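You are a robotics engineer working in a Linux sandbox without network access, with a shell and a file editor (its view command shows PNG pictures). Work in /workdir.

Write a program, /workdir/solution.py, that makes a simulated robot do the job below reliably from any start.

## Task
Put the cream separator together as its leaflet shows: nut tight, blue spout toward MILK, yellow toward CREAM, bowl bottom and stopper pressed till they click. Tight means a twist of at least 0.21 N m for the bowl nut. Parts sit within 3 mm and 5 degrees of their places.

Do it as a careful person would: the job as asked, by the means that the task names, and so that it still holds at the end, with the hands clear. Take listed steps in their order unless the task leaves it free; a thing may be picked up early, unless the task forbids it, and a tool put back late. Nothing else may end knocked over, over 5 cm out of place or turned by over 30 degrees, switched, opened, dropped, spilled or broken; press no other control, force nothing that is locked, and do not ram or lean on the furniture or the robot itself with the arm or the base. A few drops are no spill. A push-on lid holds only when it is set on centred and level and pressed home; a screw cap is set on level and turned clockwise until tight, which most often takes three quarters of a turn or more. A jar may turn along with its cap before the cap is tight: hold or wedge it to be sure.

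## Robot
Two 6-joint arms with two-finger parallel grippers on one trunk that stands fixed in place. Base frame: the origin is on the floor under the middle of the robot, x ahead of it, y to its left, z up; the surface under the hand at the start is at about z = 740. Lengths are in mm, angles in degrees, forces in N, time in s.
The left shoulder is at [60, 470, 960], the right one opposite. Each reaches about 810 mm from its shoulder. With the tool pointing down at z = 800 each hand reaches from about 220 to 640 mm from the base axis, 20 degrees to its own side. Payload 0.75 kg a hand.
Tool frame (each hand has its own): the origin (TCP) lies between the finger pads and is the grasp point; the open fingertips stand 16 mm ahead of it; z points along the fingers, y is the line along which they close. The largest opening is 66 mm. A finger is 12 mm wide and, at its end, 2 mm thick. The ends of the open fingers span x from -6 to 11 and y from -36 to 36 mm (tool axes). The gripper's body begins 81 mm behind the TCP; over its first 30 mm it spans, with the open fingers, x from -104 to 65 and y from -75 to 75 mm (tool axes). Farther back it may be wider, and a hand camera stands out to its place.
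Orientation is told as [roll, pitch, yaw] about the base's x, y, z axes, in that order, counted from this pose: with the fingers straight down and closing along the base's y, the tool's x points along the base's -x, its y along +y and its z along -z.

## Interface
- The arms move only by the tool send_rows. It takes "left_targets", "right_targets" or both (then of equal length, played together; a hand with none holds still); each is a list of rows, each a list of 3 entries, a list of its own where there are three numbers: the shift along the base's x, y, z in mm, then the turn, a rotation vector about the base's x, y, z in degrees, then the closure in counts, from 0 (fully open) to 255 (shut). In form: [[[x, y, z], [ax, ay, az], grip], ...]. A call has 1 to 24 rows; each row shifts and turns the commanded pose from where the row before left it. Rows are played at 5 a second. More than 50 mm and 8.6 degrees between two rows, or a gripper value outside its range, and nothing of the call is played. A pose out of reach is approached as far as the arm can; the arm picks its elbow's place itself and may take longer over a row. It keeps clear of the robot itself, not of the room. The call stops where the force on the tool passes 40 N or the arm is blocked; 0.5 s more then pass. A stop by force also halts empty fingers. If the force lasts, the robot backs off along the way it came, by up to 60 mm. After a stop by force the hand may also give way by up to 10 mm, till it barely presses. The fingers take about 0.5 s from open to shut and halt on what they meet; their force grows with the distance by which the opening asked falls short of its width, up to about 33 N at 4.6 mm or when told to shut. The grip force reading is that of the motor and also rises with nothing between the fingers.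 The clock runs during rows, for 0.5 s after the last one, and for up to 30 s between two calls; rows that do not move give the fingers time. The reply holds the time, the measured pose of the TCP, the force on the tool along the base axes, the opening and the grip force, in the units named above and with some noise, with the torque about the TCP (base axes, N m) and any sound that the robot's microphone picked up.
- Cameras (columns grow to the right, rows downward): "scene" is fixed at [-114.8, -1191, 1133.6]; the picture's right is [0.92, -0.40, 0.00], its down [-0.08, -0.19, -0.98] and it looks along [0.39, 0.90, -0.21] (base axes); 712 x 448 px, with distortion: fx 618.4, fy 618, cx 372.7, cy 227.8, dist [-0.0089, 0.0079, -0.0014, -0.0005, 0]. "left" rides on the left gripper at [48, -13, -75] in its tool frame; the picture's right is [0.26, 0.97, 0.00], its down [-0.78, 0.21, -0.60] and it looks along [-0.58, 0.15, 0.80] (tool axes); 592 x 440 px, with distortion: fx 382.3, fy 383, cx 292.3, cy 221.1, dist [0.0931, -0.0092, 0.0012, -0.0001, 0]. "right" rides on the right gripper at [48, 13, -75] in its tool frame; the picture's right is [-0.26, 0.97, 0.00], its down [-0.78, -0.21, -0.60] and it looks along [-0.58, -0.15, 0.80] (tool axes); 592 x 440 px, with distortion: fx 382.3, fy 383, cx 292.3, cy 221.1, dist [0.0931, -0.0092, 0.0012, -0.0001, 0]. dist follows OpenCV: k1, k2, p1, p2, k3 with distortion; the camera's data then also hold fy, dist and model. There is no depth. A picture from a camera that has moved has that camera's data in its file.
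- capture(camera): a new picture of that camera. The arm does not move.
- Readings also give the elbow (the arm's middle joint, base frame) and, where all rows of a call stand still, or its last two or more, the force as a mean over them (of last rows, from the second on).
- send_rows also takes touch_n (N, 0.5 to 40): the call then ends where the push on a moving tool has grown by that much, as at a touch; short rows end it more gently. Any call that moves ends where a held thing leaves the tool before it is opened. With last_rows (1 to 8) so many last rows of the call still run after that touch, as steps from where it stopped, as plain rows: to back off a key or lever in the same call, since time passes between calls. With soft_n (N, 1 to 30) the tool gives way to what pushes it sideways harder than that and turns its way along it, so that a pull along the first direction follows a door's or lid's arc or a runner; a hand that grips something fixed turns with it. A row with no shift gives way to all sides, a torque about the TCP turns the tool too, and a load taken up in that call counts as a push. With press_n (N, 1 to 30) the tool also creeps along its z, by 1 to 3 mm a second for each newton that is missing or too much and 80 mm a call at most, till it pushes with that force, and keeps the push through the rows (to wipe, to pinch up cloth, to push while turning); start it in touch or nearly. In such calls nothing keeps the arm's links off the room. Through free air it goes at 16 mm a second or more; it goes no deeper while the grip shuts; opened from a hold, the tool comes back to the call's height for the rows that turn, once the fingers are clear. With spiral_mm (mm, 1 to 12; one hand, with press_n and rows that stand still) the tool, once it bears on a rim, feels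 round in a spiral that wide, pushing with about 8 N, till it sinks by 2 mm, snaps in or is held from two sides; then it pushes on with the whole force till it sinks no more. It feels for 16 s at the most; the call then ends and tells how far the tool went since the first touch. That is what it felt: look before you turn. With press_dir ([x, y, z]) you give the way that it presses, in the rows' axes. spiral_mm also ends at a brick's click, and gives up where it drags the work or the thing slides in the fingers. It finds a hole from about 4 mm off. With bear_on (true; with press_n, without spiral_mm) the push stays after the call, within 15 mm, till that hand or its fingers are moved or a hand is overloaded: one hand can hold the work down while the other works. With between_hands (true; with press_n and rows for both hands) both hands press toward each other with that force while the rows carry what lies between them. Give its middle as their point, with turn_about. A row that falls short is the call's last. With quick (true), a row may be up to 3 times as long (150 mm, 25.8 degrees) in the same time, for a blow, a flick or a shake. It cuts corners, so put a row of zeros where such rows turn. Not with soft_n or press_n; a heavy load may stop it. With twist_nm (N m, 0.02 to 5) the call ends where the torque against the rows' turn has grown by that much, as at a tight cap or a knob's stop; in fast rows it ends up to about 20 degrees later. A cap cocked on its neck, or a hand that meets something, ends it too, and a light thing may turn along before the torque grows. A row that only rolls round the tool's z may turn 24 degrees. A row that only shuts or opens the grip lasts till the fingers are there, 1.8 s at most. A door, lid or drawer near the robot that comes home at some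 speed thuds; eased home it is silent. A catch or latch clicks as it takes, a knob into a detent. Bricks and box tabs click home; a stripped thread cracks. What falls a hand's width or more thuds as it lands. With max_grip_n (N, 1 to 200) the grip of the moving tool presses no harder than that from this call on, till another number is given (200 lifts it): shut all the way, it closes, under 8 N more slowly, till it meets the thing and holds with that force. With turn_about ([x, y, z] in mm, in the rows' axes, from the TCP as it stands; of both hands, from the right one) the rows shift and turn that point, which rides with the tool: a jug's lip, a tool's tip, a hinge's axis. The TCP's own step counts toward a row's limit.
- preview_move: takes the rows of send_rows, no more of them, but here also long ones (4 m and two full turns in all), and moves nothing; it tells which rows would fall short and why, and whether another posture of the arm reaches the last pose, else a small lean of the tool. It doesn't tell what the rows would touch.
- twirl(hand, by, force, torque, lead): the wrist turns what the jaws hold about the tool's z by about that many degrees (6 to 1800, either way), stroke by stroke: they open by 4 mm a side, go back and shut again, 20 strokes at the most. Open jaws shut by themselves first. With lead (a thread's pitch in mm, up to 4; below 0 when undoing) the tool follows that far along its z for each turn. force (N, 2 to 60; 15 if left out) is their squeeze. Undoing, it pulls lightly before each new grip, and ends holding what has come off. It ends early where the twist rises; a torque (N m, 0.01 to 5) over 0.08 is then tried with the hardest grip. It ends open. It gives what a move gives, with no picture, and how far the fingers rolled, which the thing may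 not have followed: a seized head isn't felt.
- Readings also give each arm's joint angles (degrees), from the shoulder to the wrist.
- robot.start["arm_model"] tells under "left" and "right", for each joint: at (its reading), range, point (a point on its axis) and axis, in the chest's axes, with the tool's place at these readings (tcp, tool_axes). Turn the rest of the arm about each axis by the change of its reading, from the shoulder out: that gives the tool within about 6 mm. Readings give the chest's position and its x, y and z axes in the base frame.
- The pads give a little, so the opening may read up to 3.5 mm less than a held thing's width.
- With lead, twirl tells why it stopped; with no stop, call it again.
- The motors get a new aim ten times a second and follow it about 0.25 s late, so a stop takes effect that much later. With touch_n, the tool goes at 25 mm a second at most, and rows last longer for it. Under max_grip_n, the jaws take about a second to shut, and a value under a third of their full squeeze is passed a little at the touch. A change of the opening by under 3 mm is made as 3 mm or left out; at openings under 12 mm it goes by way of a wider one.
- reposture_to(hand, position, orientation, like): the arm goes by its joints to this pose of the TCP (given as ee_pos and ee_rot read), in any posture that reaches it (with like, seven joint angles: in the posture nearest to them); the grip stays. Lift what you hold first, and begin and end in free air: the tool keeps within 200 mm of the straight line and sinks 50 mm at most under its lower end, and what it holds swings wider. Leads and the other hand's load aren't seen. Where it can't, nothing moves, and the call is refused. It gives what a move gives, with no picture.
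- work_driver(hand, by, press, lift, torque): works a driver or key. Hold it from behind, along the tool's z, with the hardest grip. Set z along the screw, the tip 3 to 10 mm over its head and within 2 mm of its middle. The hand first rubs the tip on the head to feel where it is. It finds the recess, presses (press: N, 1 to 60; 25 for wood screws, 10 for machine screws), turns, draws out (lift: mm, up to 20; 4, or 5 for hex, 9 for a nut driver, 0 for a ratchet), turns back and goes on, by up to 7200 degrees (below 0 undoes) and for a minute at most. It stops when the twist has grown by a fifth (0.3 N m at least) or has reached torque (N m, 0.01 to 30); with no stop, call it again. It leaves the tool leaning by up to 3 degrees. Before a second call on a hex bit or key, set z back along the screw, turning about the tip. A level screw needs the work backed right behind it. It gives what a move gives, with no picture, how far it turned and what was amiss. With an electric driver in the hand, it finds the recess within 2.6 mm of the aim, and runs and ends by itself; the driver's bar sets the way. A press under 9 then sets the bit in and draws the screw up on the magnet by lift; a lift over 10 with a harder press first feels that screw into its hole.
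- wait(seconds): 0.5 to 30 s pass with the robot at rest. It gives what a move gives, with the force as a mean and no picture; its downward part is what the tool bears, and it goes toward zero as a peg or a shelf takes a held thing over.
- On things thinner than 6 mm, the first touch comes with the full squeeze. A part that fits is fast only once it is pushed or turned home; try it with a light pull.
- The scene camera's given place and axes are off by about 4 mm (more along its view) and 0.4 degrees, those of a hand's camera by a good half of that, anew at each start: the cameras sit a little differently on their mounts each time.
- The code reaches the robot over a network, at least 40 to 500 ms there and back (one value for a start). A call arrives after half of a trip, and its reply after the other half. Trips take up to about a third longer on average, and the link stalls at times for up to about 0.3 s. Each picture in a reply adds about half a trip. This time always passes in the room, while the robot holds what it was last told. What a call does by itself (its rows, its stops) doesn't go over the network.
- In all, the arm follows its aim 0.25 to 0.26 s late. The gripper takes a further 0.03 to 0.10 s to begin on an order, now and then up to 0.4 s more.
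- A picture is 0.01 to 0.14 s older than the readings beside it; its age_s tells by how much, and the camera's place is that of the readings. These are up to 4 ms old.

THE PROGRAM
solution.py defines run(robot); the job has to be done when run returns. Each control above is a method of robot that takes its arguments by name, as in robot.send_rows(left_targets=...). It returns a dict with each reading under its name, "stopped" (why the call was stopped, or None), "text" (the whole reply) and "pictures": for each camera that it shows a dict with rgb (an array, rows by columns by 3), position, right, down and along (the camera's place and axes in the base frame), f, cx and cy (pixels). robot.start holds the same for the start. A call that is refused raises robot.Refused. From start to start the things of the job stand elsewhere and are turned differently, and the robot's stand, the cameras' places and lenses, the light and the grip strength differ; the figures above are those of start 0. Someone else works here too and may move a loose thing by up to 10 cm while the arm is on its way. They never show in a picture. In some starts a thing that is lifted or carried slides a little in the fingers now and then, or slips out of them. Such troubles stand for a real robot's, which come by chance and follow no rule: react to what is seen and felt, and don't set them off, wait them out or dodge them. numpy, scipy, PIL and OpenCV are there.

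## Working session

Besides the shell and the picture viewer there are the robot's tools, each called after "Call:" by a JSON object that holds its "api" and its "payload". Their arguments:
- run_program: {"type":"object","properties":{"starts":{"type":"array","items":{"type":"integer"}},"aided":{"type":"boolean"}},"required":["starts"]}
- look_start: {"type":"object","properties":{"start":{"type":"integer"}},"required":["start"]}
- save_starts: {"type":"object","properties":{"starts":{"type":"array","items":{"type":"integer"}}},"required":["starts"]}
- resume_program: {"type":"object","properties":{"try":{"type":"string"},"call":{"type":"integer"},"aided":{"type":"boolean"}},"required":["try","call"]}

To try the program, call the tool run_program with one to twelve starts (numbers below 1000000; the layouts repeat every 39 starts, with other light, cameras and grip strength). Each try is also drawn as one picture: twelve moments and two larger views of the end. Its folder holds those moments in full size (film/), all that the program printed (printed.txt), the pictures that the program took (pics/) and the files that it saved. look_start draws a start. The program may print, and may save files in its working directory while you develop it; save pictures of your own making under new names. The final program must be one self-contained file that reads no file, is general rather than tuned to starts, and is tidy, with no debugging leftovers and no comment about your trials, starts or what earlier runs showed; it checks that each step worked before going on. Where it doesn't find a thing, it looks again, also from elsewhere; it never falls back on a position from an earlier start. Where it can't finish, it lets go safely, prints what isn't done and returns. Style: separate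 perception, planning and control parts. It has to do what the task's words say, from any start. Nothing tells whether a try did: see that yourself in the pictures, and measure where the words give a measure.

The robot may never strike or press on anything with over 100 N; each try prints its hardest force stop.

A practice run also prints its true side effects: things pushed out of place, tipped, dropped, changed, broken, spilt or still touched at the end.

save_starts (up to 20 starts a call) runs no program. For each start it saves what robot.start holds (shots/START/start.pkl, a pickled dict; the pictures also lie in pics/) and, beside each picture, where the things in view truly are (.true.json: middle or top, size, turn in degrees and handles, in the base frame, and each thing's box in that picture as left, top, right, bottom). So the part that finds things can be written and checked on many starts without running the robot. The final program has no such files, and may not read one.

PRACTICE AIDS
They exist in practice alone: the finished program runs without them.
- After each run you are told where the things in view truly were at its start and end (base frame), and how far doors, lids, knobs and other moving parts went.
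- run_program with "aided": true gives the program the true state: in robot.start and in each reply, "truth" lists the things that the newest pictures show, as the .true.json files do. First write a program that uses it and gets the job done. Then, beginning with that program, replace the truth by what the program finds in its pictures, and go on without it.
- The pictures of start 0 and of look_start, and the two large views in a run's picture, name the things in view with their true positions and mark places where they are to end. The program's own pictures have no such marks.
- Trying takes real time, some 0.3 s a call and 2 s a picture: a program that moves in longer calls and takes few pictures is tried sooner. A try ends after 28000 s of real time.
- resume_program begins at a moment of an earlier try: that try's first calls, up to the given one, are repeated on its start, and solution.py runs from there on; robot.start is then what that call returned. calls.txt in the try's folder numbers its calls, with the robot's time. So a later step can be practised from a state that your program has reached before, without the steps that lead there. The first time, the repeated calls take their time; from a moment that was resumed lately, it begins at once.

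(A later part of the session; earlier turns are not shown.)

```bash
cd /workdir; cat src/30_planning.py src/35_job.py
```

```text
# ======================================================================================
# Planning: grips, views and routes
# ======================================================================================

@dataclass(frozen=True)
class Grip:
    """How a part is taken: by its wall at a radius, or (radius 0) across its axis.

    The fingertips go down to the height tip and the fingers' middle crosses the part at the height middle.
    The hand comes in with the opening wide, finds the part to measure width, and lets go with narrow.
    It may lean by the tilts, in degrees.
    """
    radius: float
    tip: float
    middle: float
    width: float
    wide: float
    narrow: float
    tilts: tuple = (0, 5, -5, 10, -10, 15, -15, 20, -20, 25, 30, 35, 40, 45)


GRIPS = {
    "bottom": Grip(0, 42, 54, 19.8, 44, 36),
    "ring": Grip(40.85, 1.2, 3.5, 5.1, 22, 13),
    "disc": Grip(0, 15, 19, 27, 48, 38),
    "hood": Grip(0, 55.5, 60.5, 36, 56, 48),
    "nut": Grip(0, 3.5, 8.5, 31.6, 52, 44),
    "blue": Grip(47.7, 59.4, 62.7, 3.8, 22, 10),
    "yellow": Grip(47.7, 47, 50.5, 3.8, 22, 12),
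    "chamber": Grip(0, 21, 30, 55.2, 66, 66),
    "float": Grip(0, 12, 18, 11.8, 32, 20),
    "can": Grip(0, 18.5, 24, 22, 35, 30, (0, 5, -5, 10, -10, 15)),
    "stopper": Grip(0, 4.5, KNOB, 18.4, 34, 30, (40, 45, 50, 55, 60, 65, 70, 80, 90, 100, 110, 120)),
}
SPARE_GRIPS = {
    "blue": [Grip(47.7, 60.5, 63, 3.8, 11, 10)],
    "can": [Grip(63.65, 60, 70, 2.5, 24, 14)],
    "stopper": [Grip(0, 4.5, middle, 8, wide, 20, (55, 65, 75, 90, 105, 115, 125))
                for middle, wide in ((54, 24), (34, 24), (44, 33))],
}

TURNS = np.arange(0, 360, 10) * DEG
FROM_NOZZLE = np.array([0, 15, -15, 30, -30, 45, -45, 90, -90, 135, -135, 180]) * DEG
APPROACH = 60.0


@dataclass(eq=False)
class Hold:
    """The hand's pose on a part."""
    cost: float
    hand: np.ndarray
    grip: Grip


@cache
def holds(kind):
    ways = [(grip, tilt * DEG) for grip in [GRIPS[kind], *SPARE_GRIPS.get(kind, ())] for tilt in grip.tilts]
    if kind == "stopper":
        return [Hold(abs(tilt - 50 * DEG) / (30 * DEG) if grip is GRIPS[kind] else 2 + abs(tilt - 90 * DEG) / (30 * DEG),
                     shift(z=grip.middle) @ pointing_down(0, tilt) @ turn(2, roll) @ shift(z=grip.tip), grip)
                for grip, tilt in ways for roll in (0, np.pi)]
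    found = []
    for grip, tilt in ways:
        depth = (grip.middle - grip.tip - 3.0 * abs(np.sin(tilt))) / np.cos(tilt)
        for side in (1, -1) if grip.radius else (0,):
            hand = shift(0, side * grip.radius, grip.middle) @ pointing_down(0, tilt) @ shift(z=depth)
            cost = abs(tilt) / (25 * DEG) + (tilt / (20 * DEG)) ** 2 + 6 * (grip is not GRIPS[kind])
            for angle in FROM_NOZZLE if SHAPES[kind].boxes else [0]:
                found.append(Hold(cost + min(abs(angle) / (35 * DEG), 1) ** 2,
                                  turn(2, angle - side * np.pi / 2) @ hand, grip))
    return found


def hold_turns(kind, at):
    """The turns about a part's axis that leave a hold the same hold, and bring the hand from above."""
    if SHAPES[kind].boxes:
        return np.eye(4)[None]
    return turn(2, TURNS if at[2, 2] > 0.5 else heading(at[2, :2]) + np.pi + steps(25, 5) * DEG)


@cache
def hand_points(opening):
    """Points over the fingers, the camera and the gripper's body, and the room that each needs about it."""
    levels = np.array([0, 0.04, 0.08, 0.13, 0.2, 0.3, 0.4, 0.55, 0.7, 0.85, 1, 1.25])[:, None, None]
    fingers = np.concatenate([tip + (root - tip) * levels for tip, root in finger_corners(opening)])
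    fingers = np.concatenate([fingers, (fingers + np.roll(fingers, 1, axis=1)) / 2]).reshape(-1, 3)
    rail = twist_grid([-27, -5, 17], np.linspace(-69, 69, 8), [-94, -116])[:, :3]
    housing = twist_grid(np.linspace(-101, -45, 4), [-17, 0, 17], [-114, -132, -148])[:, :3]
    camera = twist_grid([35, 50], [-14, 0, 14], -99)[:, :3]
    wrist = twist_grid(z=[-145, -168, -192, -216])[:, :3]
    groups = fingers, rail, housing, camera, wrist
    return np.vstack(groups), np.repeat([0.0, 8, 8, 14, 44], [len(group) for group in groups])


@cache
def part_points(kind):
    shape = SHAPES[kind]
    points = [circle_points(r, z, int(8 + r / 3)) for r, z in shape.outline[:-1]]
    return np.vstack(points + [box.points for box in shape.boxes])


def resting(kind, at):
    """The pose in which a part rests on the table when it is set down from this one."""
    if kind != "stopper":
        return pose(np.r_[at[:2, 3], TABLE], aimed(at, UP))
    if at[2, 3] < TABLE + 20 and abs(at[2, 2]) < 0.2:
        return at
    return pose(np.r_[at[:2, 3], TABLE + 10.5], aimed(at, unit(at[:3, 2] * [1, 1, 0] + [1e-6, 0, 0])))


def strain(model, q):
    """The cost of postures: high near a joint's end and with the forearm rolled, infinite out of reach."""
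    room = model.room(q) / DEG
    cost = np.maximum(1 - room / 22, 0) ** 2 * 3 + np.nan_to_num(q[..., 3] / (75 * DEG)) ** 2
    return np.where(room > 4, cost + np.nan_to_num(q[..., 5] / (200 * DEG)) ** 2, np.inf)


def cheapest(costs, extra):
    """The index and total of the least cost, where extra(index) is worked out only while it can matter."""
    best, least = None, np.inf
    for index in np.argsort(costs):
        if costs[index] >= least:
            break
        total = costs[index] + extra(index)
        if total < least:
            best, least = index, total
    return best, least


def squeeze(gap, least, ample):
    """The cost of passing something by this gap."""
    return np.inf if gap < least else 3 * max(1 - (gap - least) / (ample - least), 0) ** 2


def closely(gap):
    """What a gap counts as where the fingers are meant to come close."""
    return np.minimum(5.5 + 4 * gap, gap + 8)


@dataclass(eq=False)
class Goal:
    """Where a part is to go, from how far above it comes down, and by how much it is turned clockwise there."""
    pose: np.ndarray
    above: float
    sweep: float = 0.0


@dataclass
class Carry:
    """One arm's way to take a part to a goal: the hand's poses on the part as it lies and as it ends."""
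    cost: float
    side: str
    grip: Grip
    pick: np.ndarray
    place: np.ndarray


class Planner:
    """Plans among a set of things. A load is a held part's kind and its pose in the hand frame."""

    def __init__(self, cameras, things):
        self.cameras = cameras
        self.things = list(things)
        self.ends = {}

    def changed(self, without=(), added=()):
        return Planner(self.cameras, [thing for thing in self.things if thing not in without] + list(added))

    def gaps(self, side, q, opening, load=None, close=()):
        """For each posture, the least distance of arm and load from anything. The close things may come nearer."""
        model = self.cameras[side].model
        points, needs = hand_points(round(opening))
        if load is not None:
            carried = apply(load[1], part_points(load[0]))
            points, needs = np.vstack([points, carried]), np.r_[needs, np.zeros(len(carried))]
        forearm = apply(model.frames(q)[3], twist_grid(z=-np.arange(40, 280, 40))[:, :3])
        points = np.concatenate([apply(model.hand_pose(q), points), forearm], axis=1)
        needs = np.r_[needs, np.full(forearm.shape[1], 40.0)]
        x, y, z = np.moveaxis(points, -1, 0)
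        gaps = np.minimum(closely(z - TABLE) if close else z - TABLE, np.maximum(x - 175, z - 836))
        gaps = np.minimum(gaps, np.maximum(np.hypot(x - model.shoulder[0], np.abs(y) - abs(model.shoulder[1])) - 95,
                                           z - 1010))
        for thing in self.things:
            middle = apply(thing.pose, np.array([0, 0, thing.shape.height / 2]))
            reach = np.hypot(thing.shape.radius, thing.shape.height / 2) + 40 + needs
            near = ((points - middle) ** 2).sum(axis=-1) < reach ** 2
            if near.any():
                distance = thing.shape.distance(apply(inverse(thing.pose), points[near]))
                gaps[near] = np.minimum(gaps[near], closely(distance) if thing in close else distance)
        return (gaps - needs).min(axis=1)

    def _best_turn(self, side, part, hands, costs, moves, opening, close):
        """The cheapest of these poses of the hand on a part, where the hand also makes the moves from it."""
        model = self.cameras[side].model
        q = model.joints(np.stack([move(part @ hands) for move in moves], axis=1))
        smooth = np.abs(np.diff(q, axis=1)).max(axis=(1, 2)) < 60 * DEG
        costs = np.where(smooth, costs + strain(model, q).max(axis=1), np.inf)
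        index, cost = cheapest(costs, lambda k: squeeze(self.gaps(side, q[k], opening, close=close).min(), 4, 9))
        return (None if index is None else hands[index]), cost

    def _skewed(self, stopper, grip):
        """Turns of a hold on a lying stopper's stem, and their costs: the closing fingers swing it square to them."""
        middle = shift(*apply(stopper.pose, grip.middle * UP))
        turns, costs = [], []
        for skew in steps(45, 15) * DEG:
            swung = middle @ turn(2, skew * np.array([0.5, 1])) @ inverse(middle) @ stopper.pose
            points = apply(swung, part_points("stopper"))
            if not skew or all(other.shape.distance(apply(inverse(other.pose), points)).min() > 3
                               for other in self.things if other is not stopper):
                turns.append(inverse(stopper.pose) @ swung[1] @ hold_turns("stopper", stopper.pose))
                costs.append(np.full(len(turns[-1]), abs(skew) / (30 * DEG)))
        return np.concatenate(turns), np.concatenate(costs)

    def pick(self, side, thing, hold):
        turns, costs = hold_turns(thing.kind, thing.pose), 0
        if thing.kind == "stopper" and hold.grip.wide > 3.5 * hold.grip.width:
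            turns, costs = self._skewed(thing, hold.grip)
        moves = [lambda hand: shift(z=20) @ hand] + [lambda hand, back=back: hand @ shift(z=-back)
                                                     for back in (0, 15, 35, APPROACH)]
        close = [thing] + [other for other in self.things if other.kind == "rest" and thing.kind == "ring"
                           or other.placed and thing.place[2] > TABLE + 40]
        return self._best_turn(side, thing.pose, turns @ hold.hand, costs, moves, hold.grip.wide, close)

    def place(self, side, kind, goal, hold):
        moves = [lambda hand, up=up: shift(z=up * goal.above) @ hand for up in (1, 0.6, 0.3, 0)]
        turned = goal.pose @ turn(2, -goal.sweep / 2) @ inverse(goal.pose)
        moves += [lambda hand: turned @ hand @ shift(z=-20), lambda hand: turned @ turned @ hand @ shift(z=-45)]
        moves += [lambda hand: turned @ turned @ hand] if goal.sweep else []
        close = [thing for thing in self.things if thing.placed] + [Thing(kind, goal.pose, None)]
        return self._best_turn(side, goal.pose, hold_turns(kind, goal.pose) @ hold.hand, 0, moves, hold.grip.narrow, close)

    def carry(self, thing, goal, sides=HANDS):
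        """The best way for one arm to take the thing to the goal, or None."""
        options = list(itertools.product(sides, holds(thing.kind)))
        rest = self.changed(without=[thing])
        if thing not in self.things:
            self.things.append(thing)
        plan = {thing: lambda side, hold: self.pick(side, thing, hold),
                goal: lambda side, hold: rest.place(side, thing.kind, goal, hold)}
        carries = {}

        def extra(index):
            side, hold = options[index]
            for end in sorted(plan, key=lambda end: (end, side, hold) not in self.ends):
                if (end, side, hold) not in self.ends:
                    self.ends[end, side, hold] = plan[end](side, hold)
                if self.ends[end, side, hold][0] is None:
                    return np.inf
            (pick, pick_cost), (place, place_cost) = (self.ends[end, side, hold] for end in plan)
            carries[index] = Carry(hold.cost + pick_cost + place_cost, side, hold.grip, pick, place)
            return pick_cost + place_cost

        return carries.get(cheapest([hold.cost for _, hold in options], extra)[0])

    def pick_cost(self, thing):
        """The cost of the best way to take the thing at all."""
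        options = list(itertools.product(HANDS, holds(thing.kind)))
        return cheapest([hold.cost for _, hold in options], lambda k: self.pick(options[k][0], thing, options[k][1])[1])[1]

    def free_spots(self, thing, area):
        """Poses in which the thing could be set down within the area's outline, well clear of all else."""
        x, y = (np.arange(low, high, 30.0) for low, high in zip(area.min(axis=(0, 1)), area.max(axis=(0, 1))))
        places = [np.r_[p, TABLE] for p in itertools.product(x, y) if cv2.pointPolygonTest(area, p, False) > 0]
        lying = resting(thing.kind, thing.pose)
        centred = shift(*-apply(lying, thing.shape.height / 2 * UP)[:2], -TABLE) @ lying
        turns = TURNS[::3] if thing.shape.boxes or thing.kind == "stopper" else np.zeros(1)
        spots = (np.array([pose(place) for place in places])[:, None] @ turn(2, turns) @ centred).reshape(-1, 4, 4)
        points, room = apply(spots, part_points(thing.kind)), np.full(len(spots), np.inf)
        for other in self.things:
            if other is not thing:
                room = np.minimum(room, other.shape.distance(apply(inverse(other.pose), points)).min(axis=1))
        return spots[room > 22], room[room > 22]

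    def _ease(self, side, kind, poses):
        """A quick guess, with nothing in the way, at the cost of taking hold of a part at each of these poses."""
        model = self.cameras[side].model
        hands = np.array([hold.hand for hold in holds(kind)])
        costs = np.array([hold.cost for hold in holds(kind)])
        if kind == "stopper":
            poses = poses @ turn(2, np.arctan2(poses[:, 2, 1], poses[:, 2, 0]) + np.pi)
        elif SHAPES[kind].boxes:
            hands, costs = hands[costs < 6], costs[costs < 6]
        else:
            hands, costs = (turn(2, TURNS[::3])[:, None] @ hands).reshape(-1, 4, 4), np.tile(costs, len(TURNS[::3]))
        return (strain(model, model.joints(poses[:, None] @ hands @ shift(z=-APPROACH))) + costs).min(axis=1)

    def relay(self, thing, goal, area, later):
        """The best spot to set a thing down, from where it can go to the goal by the later planner.

        Returns the cost of both ways, the spot and the carry to it; or None.
        """
        spots, room = self.changed(added=later.things).free_spots(thing, area)
        ease = {side: self._ease(side, thing.kind, spots) for side in HANDS}
        first = {side: self._ease(side, thing.kind, thing.pose[None])[0] for side in HANDS}
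        second = {side: self._ease(side, thing.kind, goal.pose[None])[0] if thing.kind != "stopper" else 0
                  for side in HANDS}
        guess = (np.min([ease[side] + first[side] for side in HANDS], axis=0)
                 + np.min([ease[side] + second[side] for side in HANDS], axis=0)
                 + 2 * np.maximum(1 - room / 90, 0) + np.linalg.norm(spots[:, :3, 3] - thing.place, axis=1) / 600)
        later, found = later.changed(without=[thing]), []
        for attempt in range(14):
            index = guess.argmin()
            if not np.isfinite(guess[index]) or (found and attempt > 3):
                break
            spot, moved = Goal(spots[index], 35), Thing(thing.kind, spots[index], None)
            guess += 2.5 * np.exp(-(np.linalg.norm((spots - spot.pose)[:, :3] * [40, 40, 40, 1], axis=(1, 2)) / 70) ** 2)
            onward = later.carry(moved, goal)
            later.things.remove(moved)
            there = onward and self.carry(thing, spot)
            if there:
                found.append((there.cost + onward.cost, spot, there))
        return min(found, key=lambda option: option[0], default=None)

    def refuge(self, side, held, in_hand, grip, area):
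        """A spot where a held thing can be set down as it is held, and the hand's pose on it there."""
        hold = Hold(0, inverse(in_hand), grip)
        spots, room = self.free_spots(held, area)
        places = {}

        def extra(index):
            places[index], cost = self.place(side, held.kind, Goal(spots[index], 35), hold)
            return cost

        index, _ = cheapest(np.linalg.norm(spots[:, :3, 3] - held.place, axis=1) / 100 - np.minimum(room, 60) / 20, extra)
        if index is None:
            raise Trouble("there is no spot to set the part down")
        return Goal(spots[index], 35), places[index]

    def stroke(self, nut):
        """The side, the hand's pose on the nut and the clockwise sweep from it of the best stroke for screwing."""
        options = []
        for side, hold in itertools.product(HANDS, holds("nut")):
            model, hands = self.cameras[side].model, turn(2, -np.r_[TURNS, TURNS]) @ hold.hand
            q = model.joints(nut.pose @ hands)
            costs = np.maximum(strain(model, q), strain(model, model.joints(nut.pose @ hands @ shift(z=-45))))
            costs[1:] += np.where(np.abs(np.diff(q, axis=0)).max(axis=1) < 25 * DEG, 0, np.inf)
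            options += [(hold.cost + costs[k:k + count + 1].max() + 20 / count, side, hands[k], TURNS[count],
                         q[k:k + count + 1:2]) for k in range(len(TURNS)) for count in (18, 14, 10, 6)]
        close = [thing for thing in self.things if thing.placed]
        index, _ = cheapest([option[0] for option in options], lambda k: squeeze(
            self.gaps(options[k][1], options[k][4], GRIPS["nut"].narrow, close=close).min(), 4, 9))
        if index is None:
            raise Trouble("no arm can turn the nut")
        return options[index][1:4]

    def poke(self, top, yaws=TURNS):
        """The side and the pose in which the shut fingers' lowest edge presses on a point from above."""
        options = []
        for side, tilt in itertools.product(HANDS, np.arange(0, 45, 5) * DEG):
            model = self.cameras[side].model
            hands = pose(top) @ pointing_down(yaws, tilt) @ shift(x=-4.0 * (tilt > 0))
            q = model.joints(np.stack([hands, shift(z=35) @ hands], axis=1))
            options += zip(strain(model, q).max(axis=1) + (tilt / (15 * DEG)) ** 2, [side] * len(q), hands, q)
        close = [thing for thing in self.things if thing.placed]
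        index, _ = cheapest([option[0] for option in options],
                            lambda k: squeeze(self.gaps(options[k][1], options[k][3], 0, close=close).min(), 2, 7))
        if index is None:
            raise Trouble("no arm can press there")
        return options[index][1:3]

    def route(self, side, start, end, opening, load=None):
        """Postures that lead from start to end clear of everything: the shortest way through a net of postures."""
        model, ends = self.cameras[side].model, np.array([start, end])
        hands, tight = model.hand_pose(ends), self.gaps(side, ends, opening, load)

        def margins(q):
            away = np.linalg.norm(model.hand_pose(q)[:, None, :3, 3] - hands[:, :3, 3], axis=2)
            return self.gaps(side, q, opening, load) - np.minimum((tight + 0.25 * away - 2).min(axis=1), 24)

        scatter = np.random.default_rng(0)
        vias = np.vstack([
            [self._raised(model, hand, lift, tuck) for hand in hands for lift in (30, 70, 130) for tuck in (1, 0.8)],
            start + (end - start) * scatter.uniform(-0.1, 1.1, (250, 1))
            + scatter.normal([0, -10, -5, 0, 0, 0], [10, 20, 20, 5, 20, 5], (250, 6)) * DEG])
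        vias = vias[model.room(vias) > 4 * DEG]
        nodes = np.vstack([ends, vias[margins(vias) > 0]])
        ways = (nodes[:, None] - nodes) * [3, 3, 2, 1, 1, 0.7]
        costs, checked = np.linalg.norm(ways, axis=2) + 0.2, set()
        while len(checked) < 1500:
            onward, path = dijkstra(costs, indices=1, return_predecessors=True)[1], [0]
            while path[-1] != 1 and onward[0] >= 0:
                path.append(onward[path[-1]])
            legs = [leg for leg in zip(path, path[1:]) if leg not in checked]
            if not legs:
                break
            for a, b in legs:
                q = np.linspace(nodes[a], nodes[b], int(np.abs(ways[a, b]).max() / (4 * DEG)) + 2)
                costs[a, b] = costs[b, a] = costs[a, b] + 4 * squeeze(margins(q).min(), -10, 0)
                checked |= {(a, b), (b, a)}
        if legs or path[-1] != 1:
            raise Trouble(f"the {side} arm has no clear way")
        return nodes[path[1:]]

    @staticmethod
    def _raised(model, hand, lift, tuck):
        """The posture with the hand raised, and drawn in as far as asked or needed."""
        wrist = apply(hand, np.array([0, 0, -model.tool - FINGERTIPS[2, 3]])) - model.shoulder
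        height = wrist[2] + lift
        out = np.hypot(*wrist[:2])
        farthest = np.sqrt(max(max(np.linalg.norm(wrist), 575) ** 2 - height ** 2, 0))
        scale = min(max(tuck, min(270 / out, 1)), farthest / out)
        return model.joints(shift(*(wrist[:2] * (scale - 1)), height - wrist[2]) @ hand)

    def view(self, postures, point, distance, shun=(), side_on=UP):
        """The side and posture for a good look at a point, from the arms' postures; not from near the shunned places."""
        options = []
        for side, start in postures.items():
            camera = self.cameras[side]
            lens = camera.mount[:3, 3]
            ray = unit([-10, 0, 0] - lens)
            facing = inverse(aimed(np.eye(4), -ray))
            slants = np.array([np.eye(4)] + [turn(2, a) @ turn(1, s * DEG) for a in TURNS[::4] for s in (15, 30, 50)])
            frames = (pose(point) @ slants @ shift(z=distance))[:, None] @ turn(2, TURNS[::2])
            frames = frames.reshape(-1, 4, 4)
            q = camera.model.joints(frames @ facing @ pose(-lens))
            costs = strain(camera.model, q) + 12 * (1 - frames[:, :3, 2] @ side_on) + 0.3 * np.abs(q - start).sum(axis=1)
            for place in shun:
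                costs += 3 * np.exp(-((frames[:, :3, 3] - place) ** 2).sum(axis=1) / 90 ** 2)
            options += [(cost, side, posture, frame[:3, 3]) for cost, posture, frame in zip(costs, q, frames)
                        if np.isfinite(cost)]
        patch = point + np.vstack([circle_points(25, 0, 8), np.zeros(3)])

        def extra(index):
            _, side, q, eye = options[index]
            hidden = np.zeros(len(patch), bool)
            for thing in self.things:
                local = inverse(thing.pose)
                if 20 < np.linalg.norm((thing.place - point)[:2]) < 200:
                    hidden |= thing.shape.hides(apply(local, patch), apply(local, eye))
            return 5 * hidden.mean() + squeeze(self.gaps(side, q[None], 66)[0], 15, 30)

        index, _ = cheapest([option[0] for option in options], extra)
        return None if index is None else options[index][1:3]


# ======================================================================================
# Planning: the leaflet's steps
# ======================================================================================

@dataclass(frozen=True)
class Step:
    """A part, the kind that it fits onto, and the heights of its foot above the table.

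    It begins to fit closely at entry and is home at seat. It falls the last drop, or is screwed down the last thread.
    With play, it can stand off the middle of its seat.
    """
    name: str
    kind: str
    onto: str
    seat: float
    entry: float
    drop: float = 0.0
    thread: float = 0.0
    clicks: bool = False
    play: bool = False


STEPS = (
    Step("bowl bottom", "bottom", "base", 69, 83, clicks=True),
    Step("rubber ring", "ring", "bottom", 77, 89, drop=10.5),
    Step("first steel disc", "disc", "bottom", 90, 133),
    Step("second steel disc", "disc", "bottom", 98, 133),
    Step("third steel disc", "disc", "bottom", 106, 133),
    Step("brass disc", "disc", "bottom", 114, 133),
    Step("bowl hood", "hood", "bottom", 82, 90),
    Step("bowl nut", "nut", "bottom", 147, 161, thread=10.4),
    Step("blue spout", "blue", "base", 58, 67, drop=2, play=True),
    Step("yellow spout", "yellow", "blue", 116, 123, drop=2, play=True),
    Step("float chamber", "chamber", "yellow", 162, 169, drop=2, play=True),
    Step("float", "float", "chamber", 175, 201, drop=2, play=True),
    Step("milk can", "can", "chamber", 189, 201, drop=2, play=True),
    Step("stopper", "stopper", "can", 203, 218, drop=3, clicks=True),
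)


def seat_of(step, base, milk):
    """The pose of a step's part at home on the base, whose label points to MILK along the heading milk."""
    return pose(base.place + step.seat * UP, turn(2, milk + np.pi * (step.kind == "yellow")))


def goal_of(step, base, milk):
    """Where the hand has to bring a step's part."""
    top = max([base.shape.height] + [other.seat + SHAPES[other.kind].height for other in STEPS[:STEPS.index(step)]])
    short = step.drop + step.thread
    return Goal(shift(z=short) @ seat_of(step, base, milk), top + 14 - step.seat - short, 60 * DEG * bool(step.thread))


def is_down(thing, seat):
    """Whether a part rests level at the height of its seat. The slim stopper's height shows only roughly."""
    off = thing.place - seat[:3, 3]
    return (np.hypot(*off[:2]) < 4.5 and abs(off[2]) < (7 if thing.kind == "stopper" else 2)
            and lean(thing.pose) < 3.5 * DEG)


def misfit(thing, seat):
    """How far a part stands off the middle, or its nozzle off its way, as a share of what is allowed."""
    off = difference(thing.pose, seat)
    return max(np.hypot(*off[:2]) / 3, abs(off[5]) / (5 * DEG) * bool(thing.shape.boxes))
```

```bash
cd /workdir; cat src/50_control.py src/15_shapes.py; cat dev/harness.py dev/full.py dev/e13.py dev/build.sh
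```

```text
# ======================================================================================
# Control: one arm
# ======================================================================================

class Stopped(Trouble):
    """The robot ended a move early."""


class Link:
    """The line to the robot; keeps the newest readings."""

    def __init__(self, robot):
        self.robot = robot
        self.readings = robot.start
        self.heard = []

    @property
    def clicked(self):
        return any("click" in sound or "snap" in sound for sound in self.heard)

    def call(self, control, **arguments):
        try:
            reply = getattr(self.robot, control)(**arguments)
        except self.robot.Refused as refusal:
            raise Trouble(f"the robot refused {control}: {refusal}") from refusal
        if "time_s" in reply:
            self.readings = reply
        if reply.get("heard"):
            self.heard.append(str(reply["heard"]))
        return reply


class Arm:
    """Moves one hand to true poses.

    A joint sags under the arm's weight, and it only starts once its command leads it by its friction band. The
    arm keeps count of each joint's command, adds sag and band to it, and learns from where the joints come to rest.
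    """

    SAG = np.array([0.73, 0.4, 0.2]) * DEG
    BAND = np.array([0.11, 0.2, 0.45, 0.18, 0.24, 0.12]) * DEG
    STICKING = np.array([0.1, 0.15, 0.13, 0.15, 0.15, 0.15]) * DEG
    STILL = np.array([0.025, 0.03, 0.04, 0.07, 0.06, 0.15]) * DEG
    STIFFNESS = np.array([60.0, 350, 260, 80, 75, 20])
    FULL_OPENING = 66.0

    def __init__(self, link, side):
        start = link.robot.start
        self.link, self.side = link, side
        self.model = ArmModel(start["arm_model"][side], np.array(start["chest position"]))
        self.grip = 0
        self.q = self._read_joints()
        self.bias = np.zeros(6)
        self.trust = np.zeros(6)
        self.sent = self.q + self._rest(self.q)

    def reading(self, name):
        return self.link.readings[f"{self.side}_{name}"]

    def read_pose(self):
        rotation = Rotation.from_euler("xyz", self.reading("ee_rot"), degrees=True).as_matrix()
        return pose(self.reading("ee_pos"), rotation) @ pointing_down()

    def _read_joints(self):
        return self.model.read_joints(self.read_pose())

    @property
    def pose(self):
        return self.model.hand_pose(self.q)

    @property
    def opening(self):
        return self.reading("opening")

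    @property
    def force(self):
        return np.array(self.reading("ft_force"))

    @property
    def twist(self):
        """The torque against turning clockwise about the fingers' direction."""
        return -np.array(self.reading("wrist_torque")) @ self.read_pose()[:3, 2]

    def refresh(self):
        self.q = self._read_joints()

    def _rest(self, q):
        """The command's lead that just holds the joints where they are."""
        lead = self.bias.copy()
        lead[self.model.SAGGING] -= self.SAG * self.model.loads(q)
        return lead

    def _band(self, q):
        return self.BAND + np.eye(6)[1] * 0.5 * DEG * abs(self.model.loads(q)[0])

    @property
    def slack(self):
        """The part of the command's lead that friction and contacts take up."""
        return wrap(self.sent - self.q - self._rest(self.q))

    def _rows(self, commands):
        """Rows that take the command from where it stands through these joint angles."""
        tools = self.model.read_pose(np.vstack([self.sent, commands]))
        rows = []
        for before, after in zip(tools, tools[1:]):
            step = difference(after, before) / [1, 1, 1, DEG, DEG, DEG]
            count = int(max(np.linalg.norm(step[:3]) / 48, np.linalg.norm(step[3:]) / 8.3)) + 1
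            rows += [[(step[:3] / count).tolist(), (step[3:] / count).tolist(), self.grip]] * count
        return rows

    def command(self, commands, **options):
        """Plays joint commands as they are."""
        rows = self._rows(commands)
        for first in range(0, len(rows), 24):
            reply = self.link.call("send_rows", **{self.side + "_targets": rows[first:first + 24]}, **options)
            stop = reply["stopped"] or next((str(reply[key]) for key in reply if "out of reach" in key), None)
            if stop:
                self.lose_count()
                raise Stopped(f"the {self.side} arm: {stop}")
        self.refresh()
        self.sent = commands[-1]

    def lose_count(self):
        """After a stop, or a move that the robot made by itself, the command's place is not known."""
        self.refresh()
        self.bias, self.trust = np.zeros(6), np.zeros(6)
        self.sent = self.q + self._rest(self.q)

    def follow(self, path, free=True, **options):
        """Runs through joint angles. With free, nothing but friction is taken to hold the joints back."""
        if np.isnan(path).any():
            raise Trouble(f"the {self.side} arm can't reach there")
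        self.refresh()
        slack, mark = self.slack, self.q.copy()
        way, since, commands = np.zeros(6), self.q.copy(), []
        for q in path:
            moves = np.abs(q - mark) > self.STILL
            new_way = np.where(moves, np.sign(q - mark), way)
            since = np.where(new_way != way, mark, since)
            way, mark = new_way, np.where(moves, q, mark)
            band, long = self._band(mark), np.clip(np.abs(mark - since) / (3 * DEG), 0, 1)
            pushing = way * np.clip(way * slack, band * (0.8 + 0.2 * long), band + self.STICKING * (1 - long))
            slack = np.where(moves, pushing, slack)
            commands.append(mark + self._rest(mark) + slack)
        self.command(np.array(commands), **options)
        if free:
            sliding = way * (self.q - since) > 0.25 * DEG
            self.trust = np.where(sliding, np.minimum(self.trust + 1, 3), self.trust)
            self.bias += sliding * (self.slack - way * self._band(self.q)) / np.maximum(self.trust, 1)

    @staticmethod
    def _shares(count):
        """Shares of a way in even steps that shorten at the end."""
        steps = np.r_[np.ones(count - 1), 0.65, 0.35] if count > 1 else np.ones(1)
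        return np.cumsum(steps) / steps.sum()

    def line(self, goal, step=25.0, free=True):
        """A straight move of the hand."""
        self.refresh()
        start = self.pose
        way = difference(goal, start)
        count = int(max(np.linalg.norm(way[:3]) / step, np.linalg.norm(way[3:]) / (5 * DEG))) + 1
        path = self.model.joints(np.array([nudged(start, way * s) for s in self._shares(count)]))
        self.follow(path, free)

    def settle(self, goal, point=(0, 0, 0), across=0.8, up=1.0):
        """A straight move, repeated until a point of the hand frame is within the tolerances of its goal."""
        point = np.asarray(point, float)
        for done in range(5):
            self.line(goal)
            miss = (apply(self.pose, point) - apply(goal, point)) / (1 + 0.15 * done)
            askew = np.linalg.norm(difference(self.pose, goal)[3:])
            if np.hypot(*miss[:2]) < across and abs(miss[2]) < up and askew < 0.8 * DEG:
                break

    def push(self, force, point):
        """Leans with this force on a point of the hand frame: each joint's command leads by what that takes."""
        self.refresh()
        torques = self.model.jacobian(self.q, apply(self.pose, point))[:3].T @ force / 1000
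        lead = torques / self.STIFFNESS
        self.command([self.q + self._rest(self.q) + lead + np.clip(lead, -self._band(self.q), self._band(self.q))])

    def relax(self):
        self.push(np.zeros(3), np.zeros(3))

    def swing(self, postures):
        """A move through postures, straight in joint space from each to the next."""
        self.refresh()
        path, last = [], self.q
        for q in postures:
            way = difference(self.model.read_pose(q), self.model.read_pose(last))
            count = int(max(np.linalg.norm(way[:3]) / 32, np.linalg.norm(way[3:]) / (6.5 * DEG),
                            np.abs(q - last).max() / (7 * DEG))) + 1
            path += [last + (q - last) * s for s in self._shares(count)]
            last = q
        self.follow(path)

    def set_opening(self, opening):
        self.refresh()
        self.grip = int(np.clip(round(255 * (1 - opening / self.FULL_OPENING)), 0, 255))
        self.command(np.array([self.sent]))


# ======================================================================================
# The parts' shapes
# ======================================================================================

class Box:
    """A box with rounded edges, between two corners in a frame. It stands out from something along its x."""

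    def __init__(self, frame, low, high, rounding=0.0):
        self.pose = frame @ pose(np.add(low, high) / 2)
        self.core, self.rounding = np.subtract(high, low) / 2 - rounding, rounding
        self.points = apply(self.pose, twist_grid(steps(1, 0.5), (-1, 1), (-1, 1))[:, :3] * (self.core + rounding))

    def distance(self, points):
        beyond = np.abs(apply(inverse(self.pose), points)) - self.core
        return np.linalg.norm(np.maximum(beyond, 0), axis=-1) + np.minimum(beyond.max(axis=-1), 0) - self.rounding

    def silhouette(self, eye):
        """The lines that bound the box as the eye sees it, without those at its root."""
        eye = apply(inverse(self.pose), eye)
        for axis, side in itertools.product(np.eye(3), (1, -1)):
            normal = side * np.cross(axis, eye)
            normal = side * unit(np.cross(axis, eye - np.sign(normal) * self.core))
            middle = np.sign(normal) * self.core + self.rounding * normal
            if normal[0] >= 0:
                yield apply(self.pose, np.array([middle - axis * self.core, middle + axis * self.core]))


class Shape:
    """A body of revolution about z, with boxes that stand out from it, or just a set of straight edges.

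    The outline runs (radius, height) up the inside and down the outside. Soft corners show no edge in a picture.
    """

    CELL, MARGIN = 0.25, 40.0

    def __init__(self, outline=(), soft=(), boxes=(), edges=()):
        self.outline = np.array(list(outline) + list(outline[:1]), float).reshape(-1, 2)
        self.rims = [corner for corner in outline if corner[0] > 0 and corner not in soft]
        self.boxes, self.edges = list(boxes), np.array(edges, float)
        corners = list(outline) + [(np.hypot(x, y), z) for box in boxes for x, y, z in box.points]
        self.radius, self.height = np.max(corners + [(0, 0)], axis=0)

    def hides(self, points, eye):
        """Whether the round body lies between each point and the eye."""
        ray = unit(eye - points)
        start, run = self.outline[:-1], np.diff(self.outline, axis=0)
        flat = run[:, 1] == 0
        aa, ab, bb = ((u[:, :2] * v[:, :2]).sum(1, keepdims=True)
                      for u, v in ((ray, ray), (ray, points), (points, points)))
        slope = run[:, 0] / np.where(flat, 1, run[:, 1])
        radius, growth = start[:, 0] + slope * (points[:, 2:] - start[:, 1]), slope * ray[:, 2:]
        a, b, c = aa - growth ** 2, ab - radius * growth, bb - radius ** 2
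        with np.errstate(all="ignore"):
            t = (start[:, 1] - points[:, 2:]) / ray[:, 2:]
            share = (np.sqrt(aa * t * t + 2 * ab * t + bb) - start[:, 0]) / run[:, 0]
            hit = flat & (t > 0.6) & (share > 0) & (share < 1)
            root = np.sqrt(b * b - a * c)
            for t in ((root - b) / a, (-root - b) / a):
                share = (points[:, 2:] + t * ray[:, 2:] - start[:, 1]) / run[:, 1]
                hit |= ~flat & (t > 0.6) & (share > 0) & (share < 1) & (root > 0.5 * np.abs(a))
        return hit.any(axis=1)

    def contour(self, eye, step, rims=True, boxes=True):
        """Points and directions, about a step apart, of the edges that show from the eye."""
        points, directions = [np.zeros((0, 3))], [np.zeros((0, 3))]
        lines = list(self.edges) + [line for box in self.boxes if boxes for line in box.silhouette(eye)]
        if rims:
            for r, z in self.rims:
                angles = np.linspace(0, 2 * np.pi, max(12, int(2 * np.pi * r / step)), endpoint=False)
                points.append(np.c_[r * np.cos(angles), r * np.sin(angles), np.full(len(angles), z)])
                directions.append(np.c_[-np.sin(angles), np.cos(angles), 0 * angles])
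            for (r0, z0), (r1, z1) in zip(self.outline, self.outline[1:]):
                if z0 - z1 > 2:
                    grazing = (r0 + (r1 - r0) * (eye[2] - z0) / (z1 - z0)) / max(np.hypot(*eye[:2]), 1e-6)
                    if abs(grazing) < 1:
                        lines += [apply(turn(2, heading(eye) + side * np.arccos(grazing)),
                                        np.array([[r0, 0, z0], [r1, 0, z1]])) for side in (-1, 1)]
        for a, b in lines:
            count = int(np.linalg.norm(b - a) / step) + 1
            points.append(a + (np.arange(count)[:, None] + 0.5) / count * (b - a))
            directions.append(np.tile(unit(b - a), (count, 1)))
        points, directions = np.vstack(points), np.vstack(directions)
        seen = ~self.hides(points, eye)
        return points[seen], directions[seen]

    def distance(self, points):
        """How far points are from the body; below zero inside it."""
        nearest = np.full(points.shape[:-1], np.inf)
        if len(self.outline):
            place = np.stack([np.hypot(points[..., 0], points[..., 1]), points[..., 2] + self.MARGIN])
            cells = np.clip(np.rint(place / self.CELL).astype(int).T, 0, np.array(self._field.shape) - 1).T
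            nearest = self._field[cells[0], cells[1]] + np.abs(place - cells * self.CELL).max(axis=0)
        return np.min([nearest] + [box.distance(points) for box in self.boxes], axis=0)

    @cached_property
    def _field(self):
        solid = np.zeros((int((self.radius + self.MARGIN) / self.CELL),
                          int((self.height + 2 * self.MARGIN) / self.CELL)), np.uint8)
        cv2.fillPoly(solid, [np.rint((self.outline[:, ::-1] + [self.MARGIN, 0]) / self.CELL).astype(np.int32)], 1)
        return self.CELL * (ndimage.distance_transform_edt(1 - solid) - ndimage.distance_transform_edt(solid))


def spout_shape(height):
    return Shape([(51.5, height - 11), (45.8, height - 11), (45.8, height), (49.1, height), (50.1, height - 7),
                  (54.9, height - 7), (54.9, 0), (51.5, 0)],
                 boxes=[Box(shift(102, 0, height - 29.8) @ turn(1, 8 * DEG), (-49, -11, -9), (0, 11, 9), 2.7)])


SHAPES = {
    "base": Shape([(0, 83), (3, 83), (5.7, 78.8), (5.7, 68.9), (11.9, 68.9), (11.9, 66), (48, 66), (50.1, 61.7),
                   (50.1, 57.9), (55.9, 57.9), (55.9, 51.9), (49.9, 51.9), (49.9, 8), (59.9, 8), (59.9, 0), (0, 0)],
                  soft=[(50.1, 61.7)], boxes=[Box(turn(2, a), (59, -12, 0), (78, 12, 6), 0.8) for a in (0, np.pi)]),
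    "bottom": Shape([(0, 92), (4.9, 92), (5.8, 89), (5.8, 76.2), (8, 76.2), (9.9, 72), (9.9, 35), (13.5, 35),
                     (13.5, 19), (35.8, 19), (37.7, 16), (37.7, 8), (43, 8), (43, 0), (0, 0)]),
    "ring": Shape([(38.3, 0), (38.3, 4.8), (43.4, 4.8), (43.4, 0)]),
    "disc": Shape([(10.4, 14), (10.4, 22), (13.5, 22), (13.5, 14), (17, 14), (32.9, 0), (30.8, 0)]),
    "hood": Shape([(10.6, 57), (10.6, 65), (18, 65), (18, 54.3), (41.9, 33.9), (41.9, 0), (38.6, 0), (38.6, 31)]),
    "nut": Shape([(6.1, 0), (6.1, 14), (15.8, 14), (15.8, 0)]),
    "blue": spout_shape(65),
    "yellow": spout_shape(53),
    "chamber": Shape([(4.7, 0), (4.7, 12.9), (25.4, 12.9), (25.4, 39), (27.1, 39), (28.5, 12.9), (55, 12.9), (55, 0)]),
    "float": Shape([(0, 24), (5.9, 24), (5.9, 9.7), (22, 9.7), (22, 0), (0, 0)]),
    "can": Shape([(6.4, 0), (6.4, 26.5), (8.9, 29.8), (11, 29.8), (11, 15.8), (39.9, 15.8), (62.4, 41), (62.4, 78),
                  (64.9, 78), (64.9, 42.9), (42.6, 15.4), (34.1, 11), (34.1, 0)],
                 soft=[(62.4, 41), (64.9, 42.9), (42.6, 15.4)]),
    "stopper": Shape([(0, 88), (7.8, 88), (9.2, 86.5), (9.2, 68), (4, 68), (4, 19), (10.7, 19), (10.7, 15.7),
                      (6, 15.7), (6, 3), (4.5, 0), (0, 0)], soft=[(9.2, 86.5), (6, 3)]),
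    "holder": Shape([(6.6, 0), (6.6, 22), (24, 22), (24, 0)]),
    "leaflet": Shape(boxes=[Box(turn(1, 26.6 * DEG), (-7, -215, 0), (150, 215, 300))]),
    "rest": Shape([(0, 8), (60, 8), (60, 0), (0, 0)]),
}


def finger_shape(opening):
    """The fingers' edges that stand out against the background, in the hand frame."""
    edges = np.array([[(5.4, 2.9, -1.5), (11.8, 15.9, -32.7)], [(2.9, 0, 0), (-4.1, -0.1, -0.3)],
                      [(-5.7, 0.2, -3), (-24.5, 5.4, -55)]]) + [0, opening / 2, 0]
    return Shape(edges=[edge * [1, side, 1] for side in (-1, 1) for edge in edges])


def finger_corners(opening):
    """For each finger, the corners of its tip and of its root, in the hand frame."""
    tip = [(-4.6, 0, 0), (4.6, 0, 0), (4.6, 2, 0), (-4.6, 2, 0)]
    root = [(-26.7, 6, -61), (18.6, 0, -66), (18.6, 29.8, -66), (-26.7, 25, -61)]
    return np.array([(np.array([tip, root]) + [0, opening / 2, 0]) * [1, side, 1] for side in (-1, 1)])


import pickle, time, os, traceback
np.set_printoptions(precision=2,suppress=True,linewidth=220)
class DEV: n=0; calls=0; link=None; log=[]; t0=time.time(); quiet=False
def dev_draw(p,items,s=1):
    im=cv2.resize(p.rgb.astype(np.uint8),None,fx=s,fy=s,interpolation=cv2.INTER_CUBIC)
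    for shape,at in items:
        X,_,_=p.contour(shape,at,4,())
        for u,v in (p.pixels(apply(at,X))+.5)*s-.5: cv2.circle(im,(int(round(u)),int(round(v))),0,(0,255,255),-1)
    return im[::-1,::-1]
def note(what,draw=None,**k):
    out=[]
    for a,v in k.items():
        if isinstance(v,np.ndarray) and v.shape==(6,) and not a.startswith('q'): v=v/[1,1,1,DEG,DEG,DEG]
        if isinstance(v,np.ndarray) and a.startswith('q'): v=v/DEG
        out.append(f'{a}={v:.2f}' if isinstance(v,(float,np.floating)) else f'{a}={v}')
    if draw:
        cv2.imwrite(f'n{DEV.calls:04d}_{what.replace(" ","_")}.jpg',dev_draw(*draw)[:,:,::-1])
    line=f'[{DEV.calls}] {what} '+' '.join(out)
    open('notes.txt','a').write(line+'\n')
_call=Link.call
def _logged(self,control,**a):
    r=_call(self,control,**a); DEV.calls+=1
    keep={k:v for k,v in r.items() if k not in('pictures','truth')}
    if control=='capture': keep['pic']=r['pictures'][a['camera']]; keep['state']={k:v for k,v in self.readings.items() if k not in('pictures','truth')}
    pickle.dump((DEV.calls,control,a,keep),open('calls.pkl','ab'))
    odd={k:v for k,v in r.items() if not k.startswith(('left_','right_','chest','right joints','left joints','stops so far','stopped in')) and k not in('text','time_s','pictures','truth') and v}
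    if odd: note('reply',**{k.replace(' ','_'):v for k,v in odd.items()})
    return r
Link.call=_logged
class _P(pickle.Pickler):
    def persistent_id(s,o):
        if isinstance(o,type) and globals().get(o.__name__) is o: return ('g',o.__name__)
        if isinstance(o,Shape):
            for k,v in SHAPES.items():
                if v is o: return ('s',k)
        if isinstance(o,Link): return ('l',)
        if isinstance(o,Picture): return ('p',o.camera.model.shoulder[1]>0,o.rgb.astype(np.uint8),o.q,o.opening)
class _U(pickle.Unpickler):
    def persistent_load(s,i):
        if i[0]=='p':
            p=Picture(None,*i[2:]); s.pics.append((p,'left' if i[1] else 'right')); return p
        return globals()[i[1]] if i[0]=='g' else SHAPES[i[1]] if i[0]=='s' else s.link
def save(w,name):
    _P(open(f'ck_{name}.pkl','wb')).dump((w,DEV.calls)); note('checkpoint '+name,call=DEV.calls,t=time.time()-DEV.t0)
def restore(path,robot=None):
    u=_U(open(path,'rb')); u.link=robot and Link(robot); u.pics=[]
    w,DEV.calls=u.load()
    for p,h in u.pics: p.camera=w.cameras[h]
    return w

_do=Assembler.do
def _do2(self,step):
    save(self,f'step{STEPS.index(step)}'); note('==== '+step.name); _do(self,step)
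Assembler.do=_do2
def go_on(robot,run,k):
    import glob
    w=restore(sorted(glob.glob(f'/workdir/runs/{run}*'))[0]+f'/ck_step{k}.pkl',robot)
    try:
        for step in STEPS[k:]: w.do(step)
    except Trouble as t: print(t)
    w.stand_back()



def run(robot): go_on(robot,'019',8)
#!/bin/bash
# build.sh [dev run file]
cd /workdir
if [ -z "$1" ]; then cat src/*.py | grep -v '^ *note(' > solution.py; else cat src/*.py dev/harness.py $1 > solution.py; fi
python -m py_compile solution.py
```

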